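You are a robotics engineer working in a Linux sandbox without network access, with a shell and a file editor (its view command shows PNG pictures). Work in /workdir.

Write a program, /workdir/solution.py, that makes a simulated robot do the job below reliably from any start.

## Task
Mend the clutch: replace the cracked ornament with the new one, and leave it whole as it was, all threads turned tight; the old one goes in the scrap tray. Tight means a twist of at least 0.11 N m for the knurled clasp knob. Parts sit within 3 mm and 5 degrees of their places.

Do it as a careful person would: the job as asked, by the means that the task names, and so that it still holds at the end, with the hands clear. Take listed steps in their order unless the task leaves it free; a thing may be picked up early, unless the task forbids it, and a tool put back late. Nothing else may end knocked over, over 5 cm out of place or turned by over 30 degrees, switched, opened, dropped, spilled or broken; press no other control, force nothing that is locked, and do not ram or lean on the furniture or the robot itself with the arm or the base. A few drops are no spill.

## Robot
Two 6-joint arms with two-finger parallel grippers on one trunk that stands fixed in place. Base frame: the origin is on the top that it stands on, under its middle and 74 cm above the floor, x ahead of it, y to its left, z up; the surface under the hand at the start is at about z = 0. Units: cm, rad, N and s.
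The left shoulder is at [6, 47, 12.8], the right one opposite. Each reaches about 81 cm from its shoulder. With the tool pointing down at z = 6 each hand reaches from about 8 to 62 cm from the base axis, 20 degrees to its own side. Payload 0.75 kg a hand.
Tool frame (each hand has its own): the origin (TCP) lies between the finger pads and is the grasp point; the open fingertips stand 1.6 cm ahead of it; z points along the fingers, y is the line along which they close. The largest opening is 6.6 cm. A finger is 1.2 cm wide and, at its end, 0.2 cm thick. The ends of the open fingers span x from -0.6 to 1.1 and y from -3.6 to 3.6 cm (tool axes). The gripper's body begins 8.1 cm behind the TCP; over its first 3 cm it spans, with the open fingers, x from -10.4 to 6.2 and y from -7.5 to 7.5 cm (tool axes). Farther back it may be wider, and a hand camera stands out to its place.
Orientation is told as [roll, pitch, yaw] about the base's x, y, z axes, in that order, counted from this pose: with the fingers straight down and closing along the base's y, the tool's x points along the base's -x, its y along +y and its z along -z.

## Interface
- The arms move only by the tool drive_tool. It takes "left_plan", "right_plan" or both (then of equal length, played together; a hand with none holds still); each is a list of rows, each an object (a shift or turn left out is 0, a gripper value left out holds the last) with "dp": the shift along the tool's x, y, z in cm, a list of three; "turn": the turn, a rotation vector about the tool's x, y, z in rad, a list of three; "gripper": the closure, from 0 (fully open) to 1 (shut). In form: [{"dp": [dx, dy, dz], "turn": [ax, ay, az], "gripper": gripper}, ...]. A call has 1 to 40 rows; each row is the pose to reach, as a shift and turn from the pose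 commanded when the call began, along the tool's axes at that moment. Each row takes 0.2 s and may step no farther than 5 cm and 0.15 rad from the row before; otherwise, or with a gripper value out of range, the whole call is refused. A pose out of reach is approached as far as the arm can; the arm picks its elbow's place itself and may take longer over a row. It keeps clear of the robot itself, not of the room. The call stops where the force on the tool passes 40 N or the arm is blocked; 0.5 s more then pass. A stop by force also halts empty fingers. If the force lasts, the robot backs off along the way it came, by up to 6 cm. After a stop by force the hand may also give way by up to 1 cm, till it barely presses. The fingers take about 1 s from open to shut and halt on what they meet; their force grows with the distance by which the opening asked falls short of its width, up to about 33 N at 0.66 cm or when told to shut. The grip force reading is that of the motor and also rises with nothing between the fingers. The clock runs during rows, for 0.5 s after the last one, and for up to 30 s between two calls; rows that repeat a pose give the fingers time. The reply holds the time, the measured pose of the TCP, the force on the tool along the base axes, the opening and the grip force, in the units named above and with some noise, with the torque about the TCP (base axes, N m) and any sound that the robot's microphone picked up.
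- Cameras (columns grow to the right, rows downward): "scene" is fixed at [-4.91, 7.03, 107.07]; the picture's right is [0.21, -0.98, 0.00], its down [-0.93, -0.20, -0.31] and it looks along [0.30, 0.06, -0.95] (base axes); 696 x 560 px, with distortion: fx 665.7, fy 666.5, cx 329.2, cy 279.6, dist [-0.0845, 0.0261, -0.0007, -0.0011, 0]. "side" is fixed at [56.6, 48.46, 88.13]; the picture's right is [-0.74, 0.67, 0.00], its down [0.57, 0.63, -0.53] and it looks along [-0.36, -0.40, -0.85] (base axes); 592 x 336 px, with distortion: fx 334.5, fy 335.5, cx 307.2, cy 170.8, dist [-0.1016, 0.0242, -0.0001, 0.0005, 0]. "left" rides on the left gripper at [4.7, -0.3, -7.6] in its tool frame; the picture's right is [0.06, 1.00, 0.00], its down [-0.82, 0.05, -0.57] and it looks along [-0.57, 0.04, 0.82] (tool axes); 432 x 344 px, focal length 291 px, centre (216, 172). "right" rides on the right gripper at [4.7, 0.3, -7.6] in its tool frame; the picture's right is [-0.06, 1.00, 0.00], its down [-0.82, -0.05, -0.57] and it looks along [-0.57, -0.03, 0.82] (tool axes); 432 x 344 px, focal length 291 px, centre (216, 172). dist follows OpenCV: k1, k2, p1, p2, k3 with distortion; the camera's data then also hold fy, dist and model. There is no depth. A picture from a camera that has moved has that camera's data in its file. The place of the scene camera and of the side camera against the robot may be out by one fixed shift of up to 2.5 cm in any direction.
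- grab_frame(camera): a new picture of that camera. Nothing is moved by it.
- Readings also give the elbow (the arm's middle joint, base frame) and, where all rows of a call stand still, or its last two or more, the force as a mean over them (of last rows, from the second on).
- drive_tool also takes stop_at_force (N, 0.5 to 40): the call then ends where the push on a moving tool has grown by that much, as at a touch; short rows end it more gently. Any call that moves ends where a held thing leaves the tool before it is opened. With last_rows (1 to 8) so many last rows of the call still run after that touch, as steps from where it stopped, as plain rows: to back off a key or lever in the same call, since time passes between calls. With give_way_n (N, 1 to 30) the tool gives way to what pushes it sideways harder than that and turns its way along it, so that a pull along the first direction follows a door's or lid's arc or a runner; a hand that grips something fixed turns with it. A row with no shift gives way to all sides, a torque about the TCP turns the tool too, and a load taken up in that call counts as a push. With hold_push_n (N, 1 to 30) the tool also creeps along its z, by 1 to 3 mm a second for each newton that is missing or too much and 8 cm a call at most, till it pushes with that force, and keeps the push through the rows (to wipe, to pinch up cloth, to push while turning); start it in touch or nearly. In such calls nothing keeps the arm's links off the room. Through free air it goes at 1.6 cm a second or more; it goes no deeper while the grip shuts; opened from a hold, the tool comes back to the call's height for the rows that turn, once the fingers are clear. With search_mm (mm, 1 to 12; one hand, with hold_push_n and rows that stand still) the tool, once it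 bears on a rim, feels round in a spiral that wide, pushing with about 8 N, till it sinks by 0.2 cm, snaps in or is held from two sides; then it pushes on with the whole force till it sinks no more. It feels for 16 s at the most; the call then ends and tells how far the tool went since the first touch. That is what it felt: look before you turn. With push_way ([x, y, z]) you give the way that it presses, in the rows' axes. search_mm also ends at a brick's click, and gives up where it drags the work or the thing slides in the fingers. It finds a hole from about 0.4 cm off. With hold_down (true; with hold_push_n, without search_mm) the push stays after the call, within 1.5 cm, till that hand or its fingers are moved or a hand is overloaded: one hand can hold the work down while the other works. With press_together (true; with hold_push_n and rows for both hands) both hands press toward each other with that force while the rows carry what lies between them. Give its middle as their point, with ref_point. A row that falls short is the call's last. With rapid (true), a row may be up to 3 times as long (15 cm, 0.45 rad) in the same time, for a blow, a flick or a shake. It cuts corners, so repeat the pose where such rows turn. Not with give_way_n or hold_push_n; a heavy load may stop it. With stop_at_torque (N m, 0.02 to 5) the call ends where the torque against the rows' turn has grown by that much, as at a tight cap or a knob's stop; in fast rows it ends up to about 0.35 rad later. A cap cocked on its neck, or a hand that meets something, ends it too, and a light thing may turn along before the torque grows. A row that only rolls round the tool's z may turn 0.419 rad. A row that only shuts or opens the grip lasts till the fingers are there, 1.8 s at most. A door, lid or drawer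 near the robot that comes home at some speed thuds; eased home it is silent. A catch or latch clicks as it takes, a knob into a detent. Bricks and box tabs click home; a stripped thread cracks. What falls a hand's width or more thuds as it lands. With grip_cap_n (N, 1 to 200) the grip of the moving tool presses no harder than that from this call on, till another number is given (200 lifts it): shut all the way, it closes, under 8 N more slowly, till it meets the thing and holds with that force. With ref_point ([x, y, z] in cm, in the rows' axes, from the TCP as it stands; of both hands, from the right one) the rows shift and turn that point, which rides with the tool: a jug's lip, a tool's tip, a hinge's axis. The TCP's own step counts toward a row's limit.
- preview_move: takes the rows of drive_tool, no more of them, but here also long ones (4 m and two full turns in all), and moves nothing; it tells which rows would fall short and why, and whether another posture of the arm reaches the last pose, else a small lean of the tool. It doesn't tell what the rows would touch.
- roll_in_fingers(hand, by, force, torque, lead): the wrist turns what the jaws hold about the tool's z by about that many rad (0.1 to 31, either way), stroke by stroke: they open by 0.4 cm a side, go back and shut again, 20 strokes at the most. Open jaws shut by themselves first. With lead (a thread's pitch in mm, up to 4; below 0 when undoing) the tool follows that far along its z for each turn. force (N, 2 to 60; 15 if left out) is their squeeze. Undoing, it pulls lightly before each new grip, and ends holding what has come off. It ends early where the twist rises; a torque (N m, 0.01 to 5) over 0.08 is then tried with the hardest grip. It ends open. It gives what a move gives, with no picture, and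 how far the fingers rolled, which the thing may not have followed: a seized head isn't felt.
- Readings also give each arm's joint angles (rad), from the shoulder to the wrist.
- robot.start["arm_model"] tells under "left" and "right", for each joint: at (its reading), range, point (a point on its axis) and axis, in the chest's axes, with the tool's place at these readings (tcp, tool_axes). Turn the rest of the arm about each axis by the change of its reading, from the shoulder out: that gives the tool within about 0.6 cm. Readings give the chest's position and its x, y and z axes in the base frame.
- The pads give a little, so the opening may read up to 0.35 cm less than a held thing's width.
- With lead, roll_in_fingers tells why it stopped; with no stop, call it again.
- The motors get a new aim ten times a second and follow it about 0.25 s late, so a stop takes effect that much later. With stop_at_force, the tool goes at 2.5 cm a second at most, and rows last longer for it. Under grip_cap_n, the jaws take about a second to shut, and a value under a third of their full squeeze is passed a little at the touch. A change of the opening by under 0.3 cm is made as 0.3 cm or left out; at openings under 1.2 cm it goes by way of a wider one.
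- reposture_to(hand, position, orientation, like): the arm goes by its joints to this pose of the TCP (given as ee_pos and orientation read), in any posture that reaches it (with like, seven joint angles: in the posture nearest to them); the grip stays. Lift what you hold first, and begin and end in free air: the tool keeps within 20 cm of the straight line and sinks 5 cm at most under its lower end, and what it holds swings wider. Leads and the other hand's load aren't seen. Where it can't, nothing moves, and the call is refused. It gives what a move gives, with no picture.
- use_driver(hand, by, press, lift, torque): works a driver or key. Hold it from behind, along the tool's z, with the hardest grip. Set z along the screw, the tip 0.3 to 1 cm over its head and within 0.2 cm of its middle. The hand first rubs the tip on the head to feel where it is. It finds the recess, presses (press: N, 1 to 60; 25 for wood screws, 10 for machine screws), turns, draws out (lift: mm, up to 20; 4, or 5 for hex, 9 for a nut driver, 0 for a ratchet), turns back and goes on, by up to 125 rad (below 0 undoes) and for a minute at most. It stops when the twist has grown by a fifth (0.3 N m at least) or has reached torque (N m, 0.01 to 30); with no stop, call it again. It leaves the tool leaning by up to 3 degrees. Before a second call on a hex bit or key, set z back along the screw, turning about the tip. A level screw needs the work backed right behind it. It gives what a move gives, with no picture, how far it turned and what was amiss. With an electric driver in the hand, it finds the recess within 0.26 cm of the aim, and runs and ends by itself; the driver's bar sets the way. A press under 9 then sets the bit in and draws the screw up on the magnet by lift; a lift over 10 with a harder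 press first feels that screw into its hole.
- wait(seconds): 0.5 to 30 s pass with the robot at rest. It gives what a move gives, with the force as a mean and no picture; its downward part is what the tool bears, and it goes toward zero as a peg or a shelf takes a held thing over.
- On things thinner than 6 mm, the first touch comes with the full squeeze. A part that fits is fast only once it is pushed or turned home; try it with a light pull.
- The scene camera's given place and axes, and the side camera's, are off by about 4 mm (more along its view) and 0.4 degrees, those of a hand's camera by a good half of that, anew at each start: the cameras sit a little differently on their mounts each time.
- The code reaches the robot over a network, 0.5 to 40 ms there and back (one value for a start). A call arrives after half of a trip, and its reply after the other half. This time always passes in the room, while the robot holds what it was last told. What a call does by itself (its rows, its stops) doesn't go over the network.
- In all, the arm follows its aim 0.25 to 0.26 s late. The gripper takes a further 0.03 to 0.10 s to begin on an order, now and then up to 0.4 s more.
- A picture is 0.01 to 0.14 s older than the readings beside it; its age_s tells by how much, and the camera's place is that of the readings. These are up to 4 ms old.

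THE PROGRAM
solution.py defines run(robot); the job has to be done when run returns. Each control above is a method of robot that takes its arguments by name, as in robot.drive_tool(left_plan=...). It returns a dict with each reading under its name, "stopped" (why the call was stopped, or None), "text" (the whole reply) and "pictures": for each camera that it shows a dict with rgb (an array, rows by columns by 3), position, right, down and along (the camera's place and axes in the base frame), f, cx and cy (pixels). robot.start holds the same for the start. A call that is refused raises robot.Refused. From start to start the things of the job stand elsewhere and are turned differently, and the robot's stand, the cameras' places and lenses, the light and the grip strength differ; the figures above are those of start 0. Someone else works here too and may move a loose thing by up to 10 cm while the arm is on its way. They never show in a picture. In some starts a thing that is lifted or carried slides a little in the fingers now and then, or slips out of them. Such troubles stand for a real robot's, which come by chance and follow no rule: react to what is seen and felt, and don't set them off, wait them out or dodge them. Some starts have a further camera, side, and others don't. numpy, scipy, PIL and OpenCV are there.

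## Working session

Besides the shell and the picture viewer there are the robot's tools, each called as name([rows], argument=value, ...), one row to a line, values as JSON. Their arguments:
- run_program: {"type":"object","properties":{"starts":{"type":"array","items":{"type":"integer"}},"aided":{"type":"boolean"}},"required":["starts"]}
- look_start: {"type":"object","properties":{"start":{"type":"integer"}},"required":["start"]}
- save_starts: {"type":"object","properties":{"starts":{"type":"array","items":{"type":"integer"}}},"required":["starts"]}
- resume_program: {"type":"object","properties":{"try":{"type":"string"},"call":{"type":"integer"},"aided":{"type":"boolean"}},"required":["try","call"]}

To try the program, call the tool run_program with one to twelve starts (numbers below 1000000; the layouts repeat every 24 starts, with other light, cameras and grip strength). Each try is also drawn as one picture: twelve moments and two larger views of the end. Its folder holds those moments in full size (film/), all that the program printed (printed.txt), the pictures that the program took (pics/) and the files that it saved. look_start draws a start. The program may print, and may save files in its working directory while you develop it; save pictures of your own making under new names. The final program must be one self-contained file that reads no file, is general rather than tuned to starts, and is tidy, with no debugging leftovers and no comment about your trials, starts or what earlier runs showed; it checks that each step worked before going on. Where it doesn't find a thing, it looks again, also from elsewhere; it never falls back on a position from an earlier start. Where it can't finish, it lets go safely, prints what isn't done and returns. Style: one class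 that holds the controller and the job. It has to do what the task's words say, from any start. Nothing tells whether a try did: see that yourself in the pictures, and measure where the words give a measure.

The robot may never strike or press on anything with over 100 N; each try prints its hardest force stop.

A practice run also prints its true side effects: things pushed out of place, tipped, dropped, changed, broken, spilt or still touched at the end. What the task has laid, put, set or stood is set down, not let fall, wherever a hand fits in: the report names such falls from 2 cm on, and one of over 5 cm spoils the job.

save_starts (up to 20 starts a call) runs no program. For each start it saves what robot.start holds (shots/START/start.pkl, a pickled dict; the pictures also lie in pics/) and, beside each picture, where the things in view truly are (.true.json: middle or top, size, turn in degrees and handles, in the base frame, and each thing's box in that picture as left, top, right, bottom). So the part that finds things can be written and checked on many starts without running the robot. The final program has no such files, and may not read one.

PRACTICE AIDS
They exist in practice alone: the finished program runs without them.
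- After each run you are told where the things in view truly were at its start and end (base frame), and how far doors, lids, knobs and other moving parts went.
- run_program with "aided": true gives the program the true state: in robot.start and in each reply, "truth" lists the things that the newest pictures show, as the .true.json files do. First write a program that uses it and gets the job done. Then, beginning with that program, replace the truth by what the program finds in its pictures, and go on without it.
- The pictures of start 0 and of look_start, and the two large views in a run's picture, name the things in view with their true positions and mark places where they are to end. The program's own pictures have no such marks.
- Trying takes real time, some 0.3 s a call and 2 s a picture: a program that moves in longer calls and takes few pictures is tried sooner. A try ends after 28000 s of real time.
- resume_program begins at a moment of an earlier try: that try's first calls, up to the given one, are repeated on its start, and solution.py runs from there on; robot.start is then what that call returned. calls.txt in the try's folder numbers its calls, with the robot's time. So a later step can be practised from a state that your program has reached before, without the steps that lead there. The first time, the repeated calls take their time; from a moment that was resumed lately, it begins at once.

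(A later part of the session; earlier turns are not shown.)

```bash
cd /workdir; sed -n 1,520p src/main.py
```

```text
"""Replace the cracked ornament on a box clutch and screw its clasp knob back on.

Units are cm, rad and N; poses are 4 x 4 matrices. The joint readings are only roughly true, so
each arm is calibrated on pictures of the clutch and then steered by what its own camera sees.
"""
from itertools import product
from types import SimpleNamespace

import cv2
import numpy as np
from numpy.linalg import inv, norm, solve
from scipy.linalg import block_diag
from scipy.ndimage import map_coordinates, maximum_filter
from scipy.spatial import KDTree
from scipy.spatial.transform import Rotation

# The clutch, in its own frame: x along it, z up its stud, the origin on the plate at the stud's foot.
PLATE_HEIGHT, PLATE_X, PLATE_Y = 12.1, 2.452, 1.326
HALF_LENGTH, HALF_WIDTH, TOP, FILLET = 8.426, 2.365, -0.52, 0.738
TOP_STRIPES = ((-1.015, 0.345), (1.261, 1.837))
SIDE_STRIPES = ((-1.839, 1), (-3.122, -1), (-6.792, 1))
STUD_LENGTH, THREAD_LENGTH, PITCH = 2.7, 0.5, 0.08
THREAD_ANGLE = 2 * np.pi * THREAD_LENGTH / PITCH
TIGHT, AMPLY_TIGHT = 0.15, 0.22
TRAY_HALF, TRAY_FLOOR, TRAY_RIM = (7.0, 5.5), 0.4, 2.5

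# The loose parts are solids of revolution, 2 cm high: (radius, height) about their middles.
HALF_HEIGHT = 1.0
ORNAMENT_PROFILE = [(0.8, -1.0), (1.55, -0.9), (1.78, -0.7), (1.84, -0.5), (1.85, -0.21), (1.81, 0.13),
                    (1.64, 0.44), (1.39, 0.7), (0.95, 0.87), (0.4, 0.96)]
STONE_RINGS = ((1.846, -0.623), (1.907, -0.223), (1.859, 0.137), (1.662, 0.441), (1.38, 0.695))
STONE_STEP = np.pi / 6
WAIST = (0, 0, -0.38)
KNOB_PROFILE = [(0.85, -1.03), (1.26, -0.85), (1.26, 0.09), (1.05, 0.38), (0.8, 0.6), (0.45, 0.77), (0.01, 0.83)]

# The gripper, in the tool frame: the outline of an open finger, and boxes round the whole hand.
FINGER = np.array([(0.955, 5.0, -0.1), (0.895, 3.3, 1.51), (-0.142, 3.3, 1.52), (-0.806, 3.3, -2.43)])
HAND_BOXES = (((-0.6, -3.7, 0.0), (1.1, 3.7, 1.6)), ((-1.2, -5.5, -4.0), (1.5, 5.5, -1.5)),
              ((-3.0, -7.5, -12.0), (3.0, 7.5, -7.0)), ((-10.4, -2.8, -14.0), (6.2, 2.8, -8.1)))
FULL_OPENING = 6.6
TRAVEL_HEIGHT = 20.5
WRIST_ROLL = 2.6
LEANS = (0, 0.15, 0.3, 0.45, 0.6, -0.3)
LOWEST_LEANS = (-0.78, 0.95)

# Colours, as ranges of log(green / red), log(blue / green) and log(brightness), less those of the table.
TABLE_TINT = (-0.185, -0.32, 5.0)
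COLOURS = {
    'pink': ((-2.0, 0.38, -1.3), (-0.32, 1.4, 1.2)),
    'red': ((-2.0, -0.2, -1.6), (-0.37, 0.35, 1.2)),
    'turquoise': ((0.63, 0.02, -1.4), (3.0, 0.55, 1.2)),
    'teal': ((0.25, 0.02, -1.1), (0.63, 0.4, 1.2)),
    'gold': ((-0.47, -3.0, -1.3), (0.14, -0.3, 1.2)),
    'wood': ((-0.15, -0.2, -1.1), (0.15, 0.11, 1.2)),
    'paper': ((0.02, 0.13, -0.42), (0.25, 0.38, 1.2)),
}


# ---------------------------------------------------------------------------------- geometry

def pose(shift=(0, 0, 0), turn=(0, 0, 0)):
    """The pose with this position and rotation vector."""
    result = np.eye(4)
    result[:3, :3] = cv2.Rodrigues(np.array(turn, float))[0]
    result[:3, 3] = shift
    return result


def nudged(frame, change):
    """A pose after a shift and a turn along its own axes."""
    return frame @ pose(change[:3], change[3:])


def raised(frame, height):
    return pose((0, 0, height)) @ frame


def turn_of(frame):
    return Rotation.from_matrix(frame[:3, :3]).as_rotvec()


def apply(frame, points):
    return np.asarray(points, float) @ frame[:3, :3].T + frame[:3, 3]


def spread(shift, turn):
    """The covariance of a pose with these standard deviations."""
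    return np.diag(np.r_[np.broadcast_to(shift, 3), np.broadcast_to(turn, 3)] ** 2)


def hand_pose(point, yaw, lean, held=(0, 0, 0)):
    """The tool pose that has `held` at `point`, pointing down and by `lean` toward `yaw`."""
    return pose(point, (0, 0, yaw)) @ pose(turn=(0, np.pi - lean, 0)) @ pose(-np.array(held))


def box_distance(points, frame, half_size):
    """The signed distance of points from a box."""
    beyond = abs(apply(inv(frame), points)) - half_size
    return norm(np.maximum(beyond, 0), axis=-1) + np.minimum(beyond.max(-1), 0)


def chain(arm, angles):
    """The tool pose at these joint angles, and each joint's axis and a point on it."""
    frame, axes, points = arm.chest, [], []
    for axis, point, angle in zip(arm.axes, arm.points, angles - arm.zero):
        axes.append(frame[:3, :3] @ axis)
        points.append(apply(frame, point))
        step = pose(turn=axis * angle)
        step[:3, 3] = point - step[:3, :3] @ point
        frame = frame @ step
    return frame @ arm.tool, np.array(axes), np.array(points)


def forward(arm, angles):
    return chain(arm, angles)[0]


def inverse(arm, target, angles):
    """The joint angles near `angles` that bring the tool closest to the pose `target`."""
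    for _ in range(20):
        frame, axes, points = chain(arm, angles)
        miss = np.r_[(target - frame)[:3, 3] / 30, turn_of(target @ inv(frame))]
        if norm(miss) < 1e-5:
            break
        slope = np.hstack([np.cross(axes, frame[:3, 3] - points) / 30, axes])
        step = solve(slope @ slope.T + 1e-4 * np.eye(6), slope @ miss)
        angles = angles + step / max(1, 2 * abs(step).max())
    return angles


def bearing(arm, point):
    """The direction in which the arm reaches out to a point."""
    return np.arctan2(point[1] - arm.points[0][1], point[0] - arm.points[0][0])


def posture(arm, target):
    """Joint angles for the pose `target`, well clear of the arm's limits, or None."""
    waist = -bearing(arm, target[:3, 3])
    roll = np.angle(np.exp(1j * (np.arctan2(-target[0, 1], target[1, 1]) + waist)))
    angles = inverse(arm, target, np.array([waist, 0.2, 1.4, 0, 1.5, roll]))
    easy = angles[2] > 0.35 and abs(angles[3]) < 1.1 and 0.45 < angles[4] < 2.05 and abs(angles[5]) < 2.85
    return angles if easy and abs(forward(arm, angles) - target).max() < 0.01 else None


def line(arm, start, end, step):
    """Joint angles along a straight tool path, along which the last joint turns evenly."""
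    first, last = (forward(arm, np.r_[angles[:5], 0]) for angles in (start, end))
    shift, turn = (last - first)[:3, 3], turn_of(inv(first) @ last)
    count = int(max(norm(shift) / step, (norm(turn) + abs(end[5] - start[5])) / 0.13)) + 1
    path = []
    for share in np.arange(1, count) / count:
        guess = start + share * (end - start)
        angles = inverse(arm, pose(share * shift) @ first @ pose(turn=share * turn), np.r_[guess[:5], 0])
        path.append(angles + np.r_[np.zeros(5), guess[5]])
    return path + [end]


# ------------------------------------------------------------------------------------ vision

def camera_pose(picture):
    frame = pose(picture['position'])
    axes = np.column_stack([picture[key] for key in ('right', 'down', 'along')])
    frame[:3, :3] = Rotation.from_matrix(axes).as_matrix()
    return frame


def project(picture, points):
    """Pixels of points that are given in the camera's frame."""
    x, y = np.moveaxis(np.clip(points[..., :2] / np.maximum(points[..., 2:], 0.01), -1.4, 1.4), -1, 0)
    if 'dist' in picture:
        k1, k2, p1, p2, k3 = picture['dist']
        r2 = x * x + y * y
        gain = 1 + r2 * (k1 + r2 * (k2 + r2 * k3))
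        x, y = (x * gain + 2 * p1 * x * y + p2 * (r2 + 2 * x * x),
                y * gain + 2 * p2 * x * y + p1 * (r2 + 2 * y * y))
    return np.stack([picture['cx'] - 0.5 + picture['f'] * x,
                     picture['cy'] - 0.5 + picture.get('fy', picture['f']) * y], axis=-1)


def sample(image, pixels):
    return map_coordinates(image, [pixels[..., 1], pixels[..., 0]], order=1, mode='nearest')


def channels(picture):
    """Red, green and blue, lightly smoothed."""
    return np.moveaxis(cv2.GaussianBlur(picture['rgb'].astype(np.float32), (0, 0), 0.7), -1, 0)


def overhead(picture, camera, centre, reach, cell):
    """The picture redrawn as a map of the level plane through `centre`."""
    count = int(reach / cell)
    ticks = np.arange(-count, count + 1) * cell
    points = np.dstack(np.meshgrid(ticks, ticks, 0)) + centre
    pixels = project(picture, apply(inv(camera), points)).astype(np.float32)
    red, green, blue = (np.log(cv2.remap(channel, pixels, None, cv2.INTER_LINEAR) + 8)
                        for channel in channels(picture))
    tints = np.dstack([green - red, blue - green, np.max([red, green, blue], axis=0)]) - TABLE_TINT
    view = SimpleNamespace(points=points, tints=tints, cell=cell, eye=camera[:3, 3])
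    table = tints[coloured(view, 'wood') > 0]
    if len(table) > 1000:
        tints -= np.median(table, axis=0)
    return view


def coloured(view, colour):
    low, high = COLOURS[colour]
    return ((view.tints >= low) & (view.tints <= high)).all(-1).astype(np.uint8)


def disc(view, radius):
    return cv2.getStructuringElement(cv2.MORPH_ELLIPSE, (2 * round(radius / view.cell) + 1,) * 2)


def printed(view):
    """Where the map shows paper, or a picture on it."""
    paper = cv2.morphologyEx(coloured(view, 'paper'), cv2.MORPH_OPEN, disc(view, 0.6))
    return cv2.morphologyEx(paper, cv2.MORPH_CLOSE, disc(view, 4)) & (1 - coloured(view, 'wood'))


def patches(view, part):
    """Middles of the patches that may be a part on the table or in the tray, the largest first."""
    mask = cv2.morphologyEx(coloured(view, part.colour), cv2.MORPH_CLOSE, disc(view, 0.6))
    count, labels, stats, _ = cv2.connectedComponentsWithStats(mask)
    sizes, found = stats[:, cv2.CC_STAT_AREA] * (view.cell / part.width) ** 2, []
    paper, ground = coloured(view, 'paper'), coloured(view, 'wood') | coloured(view, 'red')
    for label in sorted(range(1, count), key=lambda label: -sizes[label]):
        if 0.3 < sizes[label] < 1.6:
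            middle = view.points[labels == label].mean(0)
            radius = norm(view.points - middle, axis=-1) / part.width
            inside, around = radius < 0.4, abs(radius - 1) < 0.3
            if mask[inside].mean() > 0.6 and paper[around].mean() < 0.2 and ground[around].mean() > 0.3:
                found.append(middle)
    return np.reshape(found, (-1, 3))


def match(view, evidence, shape, reach, yaws):
    """The score and level pose at which the pattern `shape(x, y)` fits the map of evidence best."""
    count = int(reach / view.cell)
    x, y = np.meshgrid(*[np.arange(-count, count + 1) * view.cell] * 2)
    best = (-np.inf, None)
    for yaw in yaws:
        pattern = shape(x * np.cos(yaw) + y * np.sin(yaw), y * np.cos(yaw) - x * np.sin(yaw))
        scores = cv2.matchTemplate(evidence.astype(np.float32), pattern.astype(np.float32), cv2.TM_CCORR)
        _, score, _, (column, row) = cv2.minMaxLoc(scores / abs(pattern).sum())
        if score > best[0]:
            best = score, pose(view.points[row + count, column + count], (0, 0, yaw))
    return best


def clutch_pattern(x, y):
    """The clutch from above: positive where it is pink, negative where it is not."""
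    pink = (abs(x) < HALF_LENGTH) & (abs(y) < HALF_WIDTH) & ((abs(x) > PLATE_X) | (abs(y) > 1.9))
    for low, high in TOP_STRIPES:
        pink &= (y < low) | (y > high)
    return 2.0 * pink - ((abs(x) < HALF_LENGTH + 1.2) & (abs(y) < HALF_WIDTH + 0.5))


def tray_pattern(x, y):
    beyond = np.maximum(abs(x) - TRAY_HALF[0], abs(y) - TRAY_HALF[1])
    return 2.0 * (beyond < 0) - (beyond < 2)


def clutch_on(view, yaws=np.arange(0, 2 * np.pi, np.pi / 36), least=0.45):
    """The clutch's pose on a map at the height of its top, or None."""
    evidence = (2.0 * (coloured(view, 'pink') > printed(view)) - 1) * (view.tints[..., 2] > -0.9)
    score, frame = match(view, evidence, clutch_pattern, 10, yaws)
    return raised(frame, -TOP) if score > least else None


def tray_on(view, last=None):
    """The pose of the tray's floor on a map at the height of its rim, or None.

    With its `last` pose a glimpse will do, and that pose stands unless the map speaks against it.
    """
    evidence = 1.0 * coloured(view, 'red') - coloured(view, 'wood')
    if last is not None:
        evidence += 0.2 * (box_distance(view.points, last, (*TRAY_HALF, 50)) < 0)
    score, frame = match(view, evidence, tray_pattern, 11, np.arange(0, np.pi, np.pi / 24))
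    return raised(frame, TRAY_FLOOR - TRAY_RIM) if score > (0.45 if last is None else 0.3) else None


def edge(start, end, inward, count):
    """Points on a straight edge, as rows of [point, direction along it, direction inward]."""
    start, end = np.array(start, float), np.array(end, float)
    return np.array([[start + step * (end - start), end - start, inward]
                     for step in (np.arange(count) + 0.5) / count])


def grazing(centre, eye, side):
    """In a plane: the outward normal where a ray from `eye` grazes a fillet round `centre`."""
    way = np.subtract(eye, centre)
    angle = np.arctan2(way[1], way[0]) - side * np.arccos(min(FILLET / norm(way), 1))
    return np.array([np.cos(angle), np.sin(angle)])


def clutch_edges(eye):
    """The borders of the clutch's pink cloth as seen from `eye`, but for those its parts may hide."""
    rows = []
    for side in (-1, 1):
        for stripe in TOP_STRIPES:
            for y, way in zip(stripe, (-1, 1)):
                rows.append(edge((side * 2.9, y, TOP), (side * 7.5, y, TOP), (0, way, 0), 12))
        y, z = side * PLATE_Y, TOP * (side * eye[1] > PLATE_Y)
        rows.append(edge((-2.25, y, z), (2.25, y, z), (0, side, 0), 14))
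        x, z = side * PLATE_X, TOP * (side * eye[0] > PLATE_X)
        rows.append(edge((x, 0.5, z), (x, 1.2, z), (side, 0, 0), 4))
        if side * eye[1] < HALF_WIDTH - 0.3:
            centre = (side * (HALF_WIDTH - FILLET), TOP - FILLET)
            normal = grazing(centre, eye[1:], side)
            y, z = centre + FILLET * normal
            rows.append(edge((-7.6, y, z), (7.6, y, z), (0, *-normal), 30))
        if side * eye[0] < HALF_LENGTH - 0.3:
            centre = (side * (HALF_LENGTH - FILLET), TOP - FILLET)
            normal = grazing(centre, eye[::2], side)
            x, z = centre + FILLET * normal
            for low, high in ((-1.8, -1.2), (0.5, 1.2)):
                rows.append(edge((x, low, z), (x, high, z), (-normal[0], 0, -normal[1]), 4))
        if abs(eye[1]) > HALF_WIDTH + 2 and side * eye[0] < HALF_LENGTH - 1:
            near = np.sign(eye[1])
            centre = (side * (HALF_LENGTH - FILLET), near * (HALF_WIDTH - FILLET))
            normal = grazing(centre, eye[:2], side * near)
            x, y = centre + FILLET * normal
            rows.append(edge((x, y, -3.4), (x, y, -6.4), (*-normal, 0), 6))
    for z, way in SIDE_STRIPES[:2]:
        if -eye[1] - HALF_WIDTH > 0.15 * (eye[2] - z):
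            rows.append(edge((-7.5, -HALF_WIDTH, z), (7.5, -HALF_WIDTH, z), (0, 0, way), 24))
    rows = np.concatenate(rows)
    return rows[~hidden(rows[:, 0], eye, (0, 0, 1), (2.15, 2.15, 1.45))
                & ~hidden(rows[:, 0], eye, (0, 0, 3), (1.6, 1.6, 1.4))]


def hidden(points, eye, centre, radii):
    """Which points an ellipsoid hides from `eye`."""
    start, way = (points - centre) / radii, (eye - points) / radii
    share = np.clip(-(start * way).sum(1) / (way * way).sum(1), 0, 1)
    return norm(start + share[:, None] * way, axis=1) < 1


def circle(count):
    angles = np.linspace(0, 2 * np.pi, count, endpoint=False)
    return np.column_stack([np.cos(angles), np.sin(angles), 0 * angles])


def part_edges(part, eye):
    """The outline of a loose part as seen from `eye`, with the mouth of its bore if it has one."""
    ring = circle(96)
    points = np.concatenate([ring * radius + (0, 0, z) for radius, z in part.profile])
    rays = Rotation.align_vectors([(0, 0, 1)], [eye])[0].apply(eye - points)
    flat = (100 * rays[:, :2] / rays[:, 2:]).astype(np.float32)
    hull = cv2.convexHull(flat, returnPoints=False).ravel()
    hull = np.r_[hull, hull[0]]
    lengths = np.r_[0, np.cumsum(norm(np.diff(flat[hull], axis=0), axis=1))]
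    steps = np.linspace(0, lengths[-1], 80, endpoint=False)
    outline = np.column_stack([np.interp(steps, lengths, column) for column in points[hull].T])
    rows = [np.stack([outline, np.roll(outline, 1, 0) - np.roll(outline, -1, 0), -outline], axis=1)]
    if part.bore and abs(eye[2]) > 0.3 * norm(eye):
        mouth, end = circle(16), (0, 0, np.sign(eye[2]) * HALF_HEIGHT)
        rows.append(np.stack([mouth * part.bore + end, np.roll(mouth, 4, 0), mouth], axis=1))
    return np.concatenate(rows)


def hole_contrast(picture, frame):
    """How much darker than its rim the middle of the knob's underside looks, for this pose in the camera."""
    middles = np.concatenate([circle(12) * radius for radius in (0, 0.12, 0.24)]) - (0, 0, HALF_HEIGHT)
    inner, outer = (sample(channels(picture)[0], project(picture, apply(frame, middles[:, None] + circle(12) * radius)))
                    for radius in (0.1, 0.5))
    return (np.percentile(outer, 20, axis=1) / (inner.mean(1) + 5)).max()


def finger_edges(_eye):
    """The outline of the two open fingers."""
    rows = []
    for side in (-1, 1):
        outer, near, far, back = FINGER * (1, side, 1)
        rows += [edge(near, outer, (-1, 0, 0), 10), edge(near, far, (0, side, 0), 10),
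                 edge(far, back, (1, 0, 0), 14)]
    return np.concatenate(rows)


def refine(misses, x, prior, width):
    """Parameters near x that make `misses(x)` small, outliers aside, and their covariance."""
    information, miss = inv(prior), misses(x)
    slope = np.column_stack([misses(x + step) - miss for step in np.eye(len(x)) * 1e-5]) / 1e-5
    for _ in range(4):
        weighted = slope.T / (1 + (4 * miss / width) ** 2) / (0.3 * width) ** 2
        curvature = information + weighted @ slope
        x = x - solve(curvature, information @ x + weighted @ miss)
        miss = misses(x)
    return SimpleNamespace(x=x, covariance=inv(curvature), miss=miss)


def fit_edges(picture, image, model, place, prior, widths, start=None, usable=None):
    """Fit the parameters x of `place(x)`, a thing's pose in the camera, to the edges in `image`.

    `model(eye)` lists the edges seen from a point, and `image` rises toward their inside. `prior`
    is the covariance of x about zero; `widths` are the search ranges in pixels, round by round.
    """
    fit = SimpleNamespace(x=np.zeros(len(prior)) if start is None else start)
    for width in widths:
        frame = place(fit.x)
        points, along, inward = model(inv(frame)[:3, 3]).transpose(1, 0, 2)
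        pixels, ahead, inside = (project(picture, apply(frame, points + 1e-3 * way)) for way in (0, along, inward))
        normals = (ahead - pixels)[:, ::-1] * (1, -1)
        normals *= (np.sign(((inside - pixels) * normals).sum(1)) / (norm(normals, axis=1) + 1e-12))[:, None]
        offsets = np.arange(-width - 1, width + 1.1, 0.5)
        profiles = sample(image, pixels[:, None] + offsets[:, None] * normals[:, None])
        slopes = profiles[:, 2:] - profiles[:, :-2]
        peaks = slopes[:, 1:-1].argmax(1) + 1
        before, peak, after = (slopes[np.arange(len(peaks)), peaks + k] for k in (-1, 0, 1))
        finer = 0.25 * (before - after) / np.minimum(before + after - 2 * peak, -1e-9)
        shifts = offsets[peaks + 1] + np.clip(finer, -0.5, 0.5)
        found = pixels + shifts[:, None] * normals
        seen = ((pixels > 3) & (pixels < np.array(image.shape[::-1]) - 4)).all(1)
        if usable is not None:
            seen &= usable(apply(frame, points), found)
        good = seen & (peak > 1) & (abs(shifts) < width)
        fit = refine(lambda x: ((project(picture, apply(place(x), points)) - found) * normals).sum(1)[good],
                     fit.x, prior, width)
    fit.hits = int((abs(fit.miss) < 0.8).sum())
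    fit.share = fit.hits / max(seen.sum(), 1)
    return fit


def stones(eye):
    """The middles of those stones of an ornament that face `eye`."""
    radius, height = np.repeat(STONE_RINGS, 12, axis=0).T
    angle = np.arange(len(radius)) * STONE_STEP
    points = np.column_stack([radius * np.cos(angle), radius * np.sin(angle), height])
    normals = points * (1, 1, 2.4) + (0, 0, 0.5)
    return points[((eye - points) * normals).sum(1) > 0.3 * norm(eye - points, axis=1) * norm(normals, axis=1)]


def specks(image, radius):
    """The pixels, to a fraction, at which the image has a dark speck of about this radius."""
    response = cv2.GaussianBlur(image, (0, 0), 1.8 * radius) - cv2.GaussianBlur(image, (0, 0), 0.6 * radius)
    peaks = (response == maximum_filter(response, 5)) & (response > 0.5)
    pixels = np.argwhere(peaks[1:-1, 1:-1])[:, ::-1] + 1.0
    before, peak, after = (sample(response, pixels[:, None] + step * np.eye(2)) for step in (-1, 0, 1))
    return pixels + 0.5 * (before - after) / np.minimum(before + after - 2 * peak, -1e-9)


def fit_stones(picture, image, place, prior, starts):
    """Like fit_edges, for the stones of an ornament, from the most promising of several starts."""
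    found = KDTree(specks(image, max(0.075 * picture['f'] / norm(place(starts[0])[:3, 3]), 0.8)))

    def pair(x):
        frame = place(x)
        points = stones(inv(frame)[:3, 3])
        return points, *found.query(project(picture, apply(frame, points)))

    fits = []
    for start in sorted(starts, key=lambda x: np.minimum(pair(x)[1], 6).mean())[:12]:
        fit = SimpleNamespace(x=start)
        for width in (6, 4, 2.5, 1.5, 1.5):
            points, gaps, nearest = pair(fit.x)
            points, pixels = points[gaps < width], found.data[nearest[gaps < width]]
            fit = refine(lambda x: (project(picture, apply(place(x), points)) - pixels).ravel(), fit.x, prior, width)
        gaps = pair(fit.x)[1]
        fit.hits, fit.share = np.exp(-0.5 * gaps ** 2 / 0.6 ** 2).sum(), (gaps < 0.8).mean()
        fits.append(fit)
    return max(fits, key=lambda fit: fit.hits)


# ------------------------------------------------------------------------------------- robot

class ClutchMender:
    """The controller of both arms, and the job. A step that fails raises RuntimeError."""

    def __init__(self, robot):
        self.robot = robot
        self.reading = robot.start
        self.arms = [self.make_arm(name) for name in ('left', 'right')]
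        self.cameras = [name for name in ('scene', 'side') if name in robot.start['pictures']]
        self.skew = np.zeros(3)
        self.clutch = self.tray = self.table = None
        ends = [pose((0, 0, HALF_HEIGHT)), pose((0, 0, 0.9), (np.pi, 0, 0))]
        sides = [pose((0, 0, 1.25), (0, 0, turn * np.pi / 4)) @ pose(turn=(0, 1.48, 0)) for turn in range(8)]
        ornament = dict(profile=ORNAMENT_PROFILE, width=3.6, bore=0.33, grip=(0.2, 0, 0.95), seat=1.0, rests=ends)
        self.old = SimpleNamespace(name='cracked ornament', colour='teal', place=None, **ornament)
        self.new = SimpleNamespace(name='new ornament', colour='turquoise', place=None, **ornament)
        self.knob = SimpleNamespace(name='knob', colour='gold', place=None, profile=KNOB_PROFILE, width=2.45,
                                    bore=0, grip=(0.1, 0, 0.85), seat=3.0, rests=ends + sides)
        self.undone = 0.0
        self.hand_points = np.concatenate([
            list(product(*(np.linspace(a, b, int((b - a) / 2) + 2) for a, b in zip(low, high))))
            for low, high in HAND_BOXES])

    def make_arm(self, name):
        start = self.robot.start
        model = start['arm_model'][name]
        joints = [index for index, axis in enumerate(model['axis']) if any(axis)]
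        axes, points, zero = (np.array(model[key], float)[joints] for key in ('axis', 'point', 'at'))
        signs = np.where((1, 0, 0, 1, 0, 1), -np.sign(axes[0, 2]), 1)  # the arms are mirror images
        arm = SimpleNamespace(
            name=name, joints=joints, signs=signs, axes=axes * (signs / norm(axes, axis=1))[:, None],
            points=points, zero=zero * signs, chest=pose(start['chest position']),
            tool=pose(model['tcp'], turn_of(np.transpose(model['tool_axes']))),
            offsets=np.zeros(6), lag=np.zeros(6), stuck=np.zeros(2), clutch=None, doubt=None, floor=0.0,
            part=None, held=None, gripped=None)
        arm.command = self.angles(arm)
        arm.mount = inv(arm.chest @ arm.tool) @ camera_pose(start['pictures'][name])
        arm.home = posture(arm, hand_pose((28, 0.96 * points[0][1], 28), 0, 0))
        return arm

    # Readings

    def angles(self, arm):
        return np.array(self.reading[arm.name + '_joint angles'])[arm.joints] * arm.signs

    def tool(self, arm):
        """Where the tool truly is, as far as the calibration tells."""
        return forward(arm, self.angles(arm) + arm.offsets)

    def opening(self, arm):
        return self.reading[arm.name + '_opening']

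    def load(self, arm):
        """The upward push on the tool, the arm's own friction included."""
        return self.reading[arm.name + '_contact_force'][2]
```

```bash
cd /workdir; sed -n 520,960p src/main.py
```

```text
    def twist(self, arm):
        """The torque against tightening, the wrist's own friction included."""
        return -self.tool(arm)[:3, 2] @ self.reading[arm.name + '_moment']

    def grab(self, camera):
        return self.robot.grab_frame(camera=camera)['pictures'][camera]

    def holds(self, arm, part):
        return abs(self.opening(arm) - part.width) < 0.5 and self.reading[arm.name + '_grasp_force'] > 3

    def foot(self, arm):
        """The middle of the held part's underside, in the clutch's frame."""
        return apply(inv(arm.clutch) @ self.tool(arm) @ arm.held, (0, 0, -HALF_HEIGHT))

    # Moving

    def drive(self, arm, rows, **options):
        """Play rows; tells whether they ran to their end."""
        try:
            self.reading = self.robot.drive_tool(**{arm.name + '_plan': rows}, **options)
        except self.robot.Refused as refusal:
            raise RuntimeError(f'a move was refused: {refusal}') from refusal
        if self.reading['stopped']:
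            arm.command = self.angles(arm)
        elif any('out of reach' in key for key in self.reading):
            arm.command = self.angles(arm)
            raise RuntimeError(f'the {arm.name} arm fell short')
        if arm.part and not self.holds(arm, arm.part):
            part, arm.part = arm.part, None
            part.place = (self.tool(arm) @ arm.held)[:3, 3] * (1, 1, 0)
            raise RuntimeError(f'the {part.name} slipped out of the fingers')
        return not self.reading['stopped']

    def follow(self, arm, command, step=3.0):
        """Take the commanded pose in a straight line to that of these joint angles."""
        path = line(arm, arm.command, command, step)
        for first in range(0, len(path), 20):
            origin = inv(forward(arm, arm.command))
            frames = [origin @ forward(arm, angles) for angles in path[first:first + 20]]
            arm.command = path[first:first + 20][-1]
            rows = [{'dp': frame[:3, 3].tolist(), 'turn': turn_of(frame).tolist()} for frame in frames]
            if not self.drive(arm, rows + rows[-1:] * (len(rows) > 2)):
                raise RuntimeError(f'the {arm.name} arm was stopped: {self.reading["stopped"]}')

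    def move(self, arm, goal, step=3.0):
        """Go to true joint angles, allowing for the sag that was last met."""
        self.follow(arm, goal - arm.offsets + arm.lag, step)

    def shift(self, arm, rise, aside=(0, 0)):
        """Move the commanded pose truly up or down, and sideways."""
        angles = self.angles(arm) + arm.offsets
        self.follow(arm, arm.command + inverse(arm, pose((*aside, rise)) @ self.tool(arm), angles) - angles, 1.0)

    def settle(self, arm, target, tolerance=0.18):
        """Go to a nearby pose, and work off what sag and friction leave of the way."""
        goal = inverse(arm, target, self.angles(arm) + arm.offsets)
        self.move(arm, goal, 1.5)
        stuck = np.zeros(6, bool)
        for _ in range(8):
            miss = inv(target) @ self.tool(arm)
            if norm(miss[:3, 3]) < tolerance and norm(turn_of(miss)[:2]) < tolerance / 15:
                return
            before = self.angles(arm)
            error = goal - arm.offsets - before
            arm.lag = np.clip(arm.lag + error + stuck * np.clip(error, -0.003, 0.003), -0.08, 0.08)
            self.move(arm, goal)
            stuck = abs(self.angles(arm) - before) < 0.001
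        if norm((self.tool(arm) - target)[:3, 3]) > 1:
            raise RuntimeError(f'the {arm.name} arm does not get to its place')

    def steer(self, arm, point, target, rise=0.0):
        """Move up or down a little, and a point of the tool toward the z axis of `target`.

        Only the waist and the wrist steer: they have the least friction, and the other joints
        stay ready to go on as they came.
        """
        fine, before = [0, 4], self.angles(arm)
        frame, axes, points = chain(arm, before + arm.offsets)
        slope = np.cross(axes[fine], apply(frame, point) - points[fine]) @ target[:3, :2]
        error = -solve(slope.T, apply(inv(target) @ frame, point)[:2])
        change = inverse(arm, raised(frame, rise), before + arm.offsets) - before - arm.offsets
        change[fine] += 0.8 * error + arm.stuck * np.clip(error / 2, -0.002, 0.002)
        self.follow(arm, arm.command + change)
        arm.stuck = abs(self.angles(arm) - before)[fine] < 0.001

    def centre(self, arm, point, target, tolerance):
        """Bring a point of the tool onto the z axis of `target`."""
        for count in range(12):
            if norm(apply(inv(target) @ self.tool(arm), point)[:2]) < tolerance * (1 + count / 10):
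                break
            self.steer(arm, point, target)

    def slide(self, arm, point, target, height, tolerance=0.12, step=0.3):
        """Run a point of the tool along the z axis of `target` up or down to a height above it.

        Ends early, pressing lightly, where it meets something; tells whether it got to the height.
        """
        def level():
            return apply(inv(target) @ self.tool(arm), point)[2]

        way = np.sign(height - level())
        pressed, firm = 0.0, 11.0
        while way * (height - level()) > 0.06:
            before = level()
            stride = min(step, max(way * (height - before), 0.12))
            if way < 0 and self.load(arm) > firm - 3:
                self.shift(arm, -stride)
            else:
                self.steer(arm, point, target, way * stride)
            gone = way * (level() - before)
            pressed += stride - gone
            if pressed > 1.6 or way < 0 and self.load(arm) > firm:
                self.shift(arm, -way * min(pressed, 2 * step) / 2)
                return False
            if gone > 0.5 * stride:
                pressed, firm = 0.0, np.clip(self.load(arm) + 5, 7.5, firm)
                self.centre(arm, point, target, tolerance)
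        return True

    def roll(self, arm, angle, step=0.4, **options):
        """Roll the last joint to an angle, a lower one to tighten. Tells whether it got there."""
        turn = arm.command[5] - angle
        count = int(abs(turn) / step) + 1
        arm.command = np.r_[arm.command[:5], angle]
        return self.drive(arm, [{'turn': [0, 0, turn * row / count]} for row in range(1, count + 1)], **options)

    def open_to(self, arm, width):
        arm.part = None
        self.drive(arm, [{'gripper': max(0.0, 1 - width / FULL_OPENING)}])

    def grasp(self, arm, part, frame):
        """Shut the fingers on a part that has this pose."""
        arm.held = arm.gripped = inv(self.tool(arm)) @ frame
        self.drive(arm, [{'gripper': 1.0}])
        if not self.holds(arm, part):
            raise RuntimeError(f'the fingers did not get hold of the {part.name}')
        arm.part = part

    # Planning

    def clearance(self, arm, angles):
        """The least distance of the hand and the forearm from what stands on the table."""
        frame, _, joints = chain(arm, angles)
        hand = apply(frame, self.hand_points)
        points = np.vstack([hand, np.linspace(joints[2], joints[4], 12)])
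        gaps = [norm(points[:, :2], axis=1) - np.where(points[:, 2] < 9, 5.5, 2.5)]
        if self.table:
            gaps.append(np.maximum(self.look_up(self.table.from_paper, points), points[:, 2] - 27))
        if self.clutch is not None:
            gaps += [box_distance(points, raised(self.clutch, -6), (8.5, 2.4, 5.5)) + 0.5,
                     box_distance(points, raised(self.clutch, -10), (10.5, 4.5, 2)),
                     box_distance(points, raised(self.clutch, 1), (1, 1, 2)) + 1.5]
        if self.tray is not None:
            walls = abs(box_distance(points, self.tray, (*TRAY_HALF, 50)))
            gaps.append(np.maximum(walls, points[:, 2] - arm.floor - TRAY_RIM + 0.5))
        for part in (self.knob, self.old, self.new):
            if part.place is not None and part is not arm.part and norm(apply(inv(frame), part.place)[:2]) > 2.2:
                gaps.append(norm(points - part.place, axis=1) - part.width / 2 + 0.6)
        return (np.min(gaps, axis=0) - np.where(np.arange(len(points)) < len(hand), 0, 3.5)).min()

    def look_up(self, layer, points):
        return sample(layer, (points[:, :2] - self.table.points[0, 0, :2]) / self.table.cell)

    def ease(self, arm, frame, rise):
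        """How roomy and easy a tool pose is, and the way down to it from `rise` above."""
        high = posture(arm, raised(frame, rise))
        low = posture(arm, frame) if rise and high is not None else high
        gap = -np.inf if low is None else self.clearance(arm, low)
        return min(gap, 2.0) + 2 * min(high[2] - 0.75, 0) if gap > 0.2 else -np.inf

    def choose_yaw(self, arm, point, lean, held, rise=0.0, wish=lambda yaw: 0):
        """The merit and yaw of the best way to have `held` at `point` and `rise` above it."""
        ahead = bearing(arm, point)
        return max((self.ease(arm, hand_pose(point, yaw, lean, held), rise) - 0.15 * abs(yaw - ahead)
                    - abs(lean) + wish(yaw), yaw) for yaw in ahead + np.arange(-2.4, 2.5, 0.3))

    def broadside(self, yaw):
        """A wish for the camera to face the clutch's long side, where it sees the most."""
        return -abs(self.clutch[:2, 0] @ (np.cos(yaw), np.sin(yaw)))

    def plan(self, part, places, arms, leans=LEANS):
        """The arm, the lean of its tool and a yaw for each place that suit the part best, or None."""
        best, highest = None, -np.inf
        for arm, lean in product(arms, leans):
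            merits, yaws = zip(*(self.choose_yaw(arm, place, lean, part.grip, 4.5,
                                                 lambda yaw: self.broadside(yaw) * (place[2] > PLATE_HEIGHT))
                                 for place in places))
            merit = min(merits) + 0.1 * sum(merits)
            if merit > highest:
                best, highest = SimpleNamespace(arm=arm, lean=lean, yaws=yaws), merit
        return best

    def grip_pose(self, arm, part, point, lean, held=None):
        """A good tool pose for having a part at a point."""
        plan = self.plan(part, [point], [arm], [lean])
        if not plan:
            raise RuntimeError(f'the {arm.name} hand has no room for the {part.name} there')
        return hand_pose(point, plan.yaws[0], lean, part.grip if held is None else held)

    def righting_grip(self, arm, part):
        """A tool pose for taking an overturned part, and the lean that then brings it nearest to standing."""
        heading, tilt = np.arctan2(part.rest[1, 2], part.rest[0, 2]), np.arccos(part.rest[2, 2])
        ways = [(heading, tilt), (heading + np.pi, -tilt)]
        if tilt > 2.3:
            ways = [(yaw, np.pi) for yaw in np.arange(0, 2 * np.pi, np.pi / 8)]
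        choices = []
        for (yaw, turn), lean in product(ways, np.linspace(LOWEST_LEANS[0], 0.55, 8)):
            frame = hand_pose(apply(part.rest, WAIST), yaw, lean, (0.35, 0, 1.0))
            release = np.clip(lean + turn, *LOWEST_LEANS)
            merit = self.ease(arm, frame, 4.5) + 4 * min(abs(release - lean), abs(turn) - 0.2) - 0.5 * abs(lean)
            choices.append((merit, frame, release))
        merit, frame, release = max(choices, key=lambda choice: choice[0])
        if merit == -np.inf:
            raise RuntimeError(f'the {arm.name} hand has no room to set the {part.name} upright')
        return frame, release

    def nearest(self, point):
        return min(self.arms, key=lambda arm: norm((point - arm.points[0])[:2]))

    def aloft(self, arm, angles):
        """The posture above this one from which the hand passes over everything."""
        frame = forward(arm, angles)
        frame = raised(frame, max(arm.floor + TRAVEL_HEIGHT - frame[2, 3], 0))
        heading = bearing(arm, frame[:3, 3])
        for lean in np.arange(0, 0.7, 0.1):
            target = frame.copy()
            target[:3, :3] = (pose(turn=(lean * np.sin(heading), -lean * np.cos(heading), 0)) @ frame)[:3, :3]
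            high = inverse(arm, target, angles)
            if high[2] > 0.3 and abs(forward(arm, high) - target).max() < 0.01:
                return high
        raise RuntimeError(f'the {arm.name} arm cannot rise here')

    def travel(self, arm, target):
        """Go up, over and down to a pose, by way of open ground where the straight line is tight."""
        goal, here = posture(arm, target), self.angles(arm) + arm.offsets
        if goal is None:
            raise RuntimeError(f'the {arm.name} arm does not reach that far')
        up, over = self.aloft(arm, here), self.aloft(arm, goal)
        routes = [[goal]] * bool(norm((target - self.tool(arm))[:2, 3]) < 4) + [[up, over, goal]]
        for share in (0.5, 0.8):
            point = (forward(arm, up) * (1 - share) + forward(arm, over) * share)[:3, 3]
            between = posture(arm, hand_pose((22, *point[1:]), bearing(arm, point), 0.3))
            routes += [[up, between, over, goal]] if between is not None else []

        def gap(route):
            legs = zip([here] + route, route)
            return round(min(1.5, *(self.clearance(arm, angles) for leg in legs for angles in line(arm, *leg, 2))), 1)

        for angles in max(routes, key=gap):
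            if abs(angles - here).max() > 0.01:
                self.move(arm, angles)
                here = angles

    def park(self, *arms):
        for arm in arms:
            if abs(self.angles(arm) + arm.offsets - arm.home).max() > 0.15:
                self.travel(arm, forward(arm, arm.home))

    def use(self, arm):
        """Clear the way for an arm, and calibrate it when it is first needed."""
        self.park(*(other for other in self.arms if other is not arm))
        if arm.clutch is None and self.clutch is not None:
            self.calibrate(arm)

    def face(self, arm, point, distance, turn=0.0):
        """Point the hand's camera at a point, from about `turn` off the arm's own direction."""
        held, heading = apply(arm.mount, (0, -0.08 * distance, distance)), bearing(arm, point) + turn
        choices = [(*self.choose_yaw(arm, point, lean, held, wish=lambda yaw: -0.6 * abs(yaw - heading)), lean)
                   for lean in (0, 0.2, 0.4)]
        merit, yaw, lean = max(choices)
        if merit == -np.inf:
            raise RuntimeError(f'the {arm.name} hand cannot look there')
        self.travel(arm, hand_pose(point, yaw, lean, held))

    # Seeing from afar

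    def fixed_view(self, camera, height):
        """A fresh map of the work area at a height, from a fixed camera."""
        picture = self.grab(camera)
        return overhead(picture, pose(self.skew) @ camera_pose(picture), (25, 0, height), 48, 0.15)

    def hand_view(self, arm, point, height):
        """A fresh map round a point at a height, from a hand's camera."""
        picture = self.grab(arm.name)
        if arm.part:
            fingertips = project(picture, apply(inv(arm.mount), FINGER[1] * (1, 0, 1)))
            picture = dict(picture, rgb=picture['rgb'].copy())
            picture['rgb'][int(fingertips[1]):] = 0
        return overhead(picture, self.tool(arm) @ arm.mount, (*point[:2], arm.floor + height), 26, 0.15)

    def views(self, height, near):
        """One map after another: from the fixed cameras, then from the hands, near a point first."""
        self.park(*self.arms)
        for camera in self.cameras:
            yield self.fixed_view(camera, height)
        lookouts = np.array(list(product((8, 22, 38), (-27, -9, 9, 27), [height])))
        for point in sorted(lookouts, key=lambda point: norm((point - near)[:2])):
            arm = next((arm for arm in self.arms if arm.part), self.nearest(point))
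            self.use(arm)
            try:
                self.face(arm, point, 30)
            except RuntimeError:
                continue
            yield self.hand_view(arm, point, height)

    def search(self, name, height, near, detect):
        """What `detect` first makes out on one map after another."""
        for view in self.views(height, (20, 0, 0) if near is None else near):
            found = detect(view)
            if found is not None:
                return found
        raise RuntimeError(f'the {name} is not to be seen')

    def find(self, part):
        """Look for a part on the table, and note its place."""
        def detect(view):
            points = patches(view, part)
            on_clutch = hidden(points, view.eye, raised(self.clutch, -1)[:3, 3], (4, 4, 6))
            points = points[~on_clutch & (norm(points, axis=1) < 65)]
            return min(points, key=lambda point: 0 if part.place is None else norm(point - part.place), default=None)

        part.place = self.search(part.name, HALF_HEIGHT, part.place, detect)

    def find_tray(self):
        self.tray = self.search('tray', TRAY_RIM, None if self.tray is None else self.tray[:3, 3], tray_on)

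    def map_table(self):
        """Map the bare table and the things of paper that stand on it."""
        self.park(*self.arms)
        table = self.fixed_view('scene', 0)
        paper = cv2.morphologyEx(coloured(table, 'paper'), cv2.MORPH_OPEN, disc(table, 1.0))
        bare = cv2.morphologyEx(coloured(table, 'wood'), cv2.MORPH_CLOSE, disc(table, 0.3))
        table.from_paper = cv2.distanceTransform(1 - paper, cv2.DIST_L2, 3) * table.cell
        table.room = cv2.distanceTransform(bare, cv2.DIST_L2, 3) * table.cell
        self.table = table

    def free_spot(self, arm, part, lean):
        """A roomy place on the bare table, near the clutch, for a part to wait."""
        points = self.table.points[::14, ::14].reshape(-1, 3) + (0, 0, arm.floor + HALF_HEIGHT)
        room = self.look_up(self.table.room, points)
        for other in (self.knob, self.old, self.new):
            if other is not part and other.place is not None:
                room = np.minimum(room, norm((points - other.place)[:, :2], axis=1) - 2)
        room = np.minimum(room, box_distance(points, self.tray, (*TRAY_HALF, 50)))
        reach = norm((points - self.nearest(self.clutch[:3, 3]).points[0])[:, :2], axis=1)
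        merits = (np.minimum(room, 7) - 0.15 * norm((points - self.clutch[:3, 3])[:, :2], axis=1)
                  - 0.3 * np.maximum(abs(reach - 36) - 10, 0))
        for point in points[np.argsort(-merits)[:200]]:
            if self.choose_yaw(arm, point, lean, part.grip, 4.5)[0] > 1.4 - abs(lean):
                return point
        raise RuntimeError('there is no free place on the table')

    # Seeing from close by

    def calibrate(self, arm):
        """Find the camera's place on the hand, the joints' offsets and the clutch's place."""
        self.open_to(arm, FULL_OPENING)
        picture = self.grab(arm.name)
        fingers = fit_edges(picture, -channels(picture).max(0) / 8, finger_edges,
                            lambda x: inv(nudged(arm.mount, x)), spread((0.15, 0.15, 0.3), 0.004), (16, 8, 4, 2, 2))
        mount_doubt = spread((0.15, 0.15, 0.3), 0.004)
        if fingers.share > 0.6:
            arm.mount, mount_doubt = nudged(arm.mount, fingers.x), fingers.covariance + spread(0.03, 0.001)
        prior = block_diag(spread(0.012, 0.05), mount_doubt, spread((3, 3, 0.5), (0.003, 0.003, 0.2)))
        good = 0
        for turn, distance in ((0, 24), (1.0, 19), (-1.0, 19), (0.5, 27), (-0.5, 22), (1.5, 22)):
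            self.face(arm, self.clutch[:3, 3], distance, turn)
            good += self.watch_clutch(arm) if good else self.first_sight(arm, prior)
            if good == 3:
                arm.floor = arm.clutch[2, 3] - PLATE_HEIGHT
                return
        arm.clutch = None
        raise RuntimeError(f'the {arm.name} camera does not make out the clutch')

    def fit_clutch(self, arm, picture, clutch, prior, widths, start=None):
        """Fit changes of the joint offsets, the camera's place and the clutch's pose to a picture."""
        red, green, blue = channels(picture)
        dark = cv2.dilate((np.max([red, green, blue], axis=0) < 70).astype(np.uint8), np.ones((7, 7)))
        angles = self.angles(arm) + arm.offsets

        def usable(points, pixels):
            clear = sample(dark, pixels) == 0
            if arm.part:
                middle = apply(inv(arm.mount), arm.held[:3, 3])
                clear &= ~hidden(points, np.zeros(3), middle, arm.part.width / 2 + 0.3)
            return clear

        def place(x):
            return inv(forward(arm, angles + x[:6]) @ nudged(arm.mount, x[6:12])) @ nudged(clutch, x[12:])

        return fit_edges(picture, (blue - green) / 8, clutch_edges, place, prior, widths, start, usable)

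    def adopt(self, arm, clutch, fit):
        """Take over a fit of the clutch if it is a good one, and tell whether it was."""
        if fit.share < 0.6 or fit.hits < 35:
            return False
        arm.offsets = arm.offsets + fit.x[:6]
        arm.mount = nudged(arm.mount, fit.x[6:12])
        arm.clutch = self.clutch = nudged(clutch, fit.x[12:])
        arm.doubt = fit.covariance
        return True

    def first_sight(self, arm, prior):
        """Make out the clutch with an arm whose wrist may still be off by several degrees."""
        picture, tries = self.grab(arm.name), []
        for roll, pitch, flip in product((0, -0.06, 0.06), (0, -0.06, 0.06), (0, np.pi)):
            offsets, clutch = np.array([0, 0, 0, roll, pitch, 0]), self.clutch @ pose(turn=(0, 0, flip))
            camera = forward(arm, self.angles(arm) + arm.offsets + offsets) @ arm.mount
            view = overhead(picture, camera, apply(clutch, (0, 0, TOP)), 18, 0.15)
            yaws = np.arctan2(clutch[1, 0], clutch[0, 0]) + np.linspace(-0.2, 0.2, 11)
            change = inv(clutch) @ clutch_on(view, yaws, -np.inf)
            start = np.r_[offsets, np.zeros(6), change[:3, 3], turn_of(change)]
            tries.append((clutch, self.fit_clutch(arm, picture, clutch, prior, (8, 5, 3, 2, 2), start)))
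        return self.adopt(arm, *max(tries, key=lambda entry: entry[1].hits * entry[1].share))

    def watch_clutch(self, arm, picture=None, touched=False):
        """Bring the clutch's pose up to date; it has some play in its holder."""
        picture = picture or self.grab(arm.name)
        play = spread(0.25, 0.015) if touched else spread(0.04, 0.002)
        prior = arm.doubt + block_diag(np.zeros((12, 12)), play)
        fits = [self.fit_clutch(arm, picture, arm.clutch, prior, widths)
                for widths in ((4, 3, 2, 2), (12, 8, 5, 3, 2, 2), (24, 16, 8, 5, 3, 2, 2))]
        return self.adopt(arm, arm.clutch, max(fits, key=lambda fit: fit.hits))

    def fit_part(self, arm, picture, part, guess, prior):
        """Fit a part's pose in the tool frame, from a guess at it; gives its frame, a score and if it is good."""
        red, green, blue = channels(picture)
        image = 40 * (red - blue) / (red + blue + 30) if part is self.knob else ((green + blue) / 2 - red) / 6

        def usable(points, _pixels):
            return abs(apply(arm.mount, points)[:, 1]) < (self.opening(arm) / 2 - 0.05 if arm.part else np.inf)

        def place(x):
            return inv(arm.mount) @ nudged(guess, x)

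        fits = [fit_edges(picture, image, lambda eye: part_edges(part, eye), place, prior, widths, usable=usable)
                for widths in ((5, 3, 2, 2), (16, 10, 6, 4, 2, 2), (30, 20, 10, 6, 4, 2, 2))]
        fit = max(fits, key=lambda fit: fit.hits)
        found = SimpleNamespace(frame=nudged(guess, fit.x), score=fit.hits, good=fit.share > 0.45 and fit.hits > 25)
        eye = inv(place(fit.x))[:3, 3]
```

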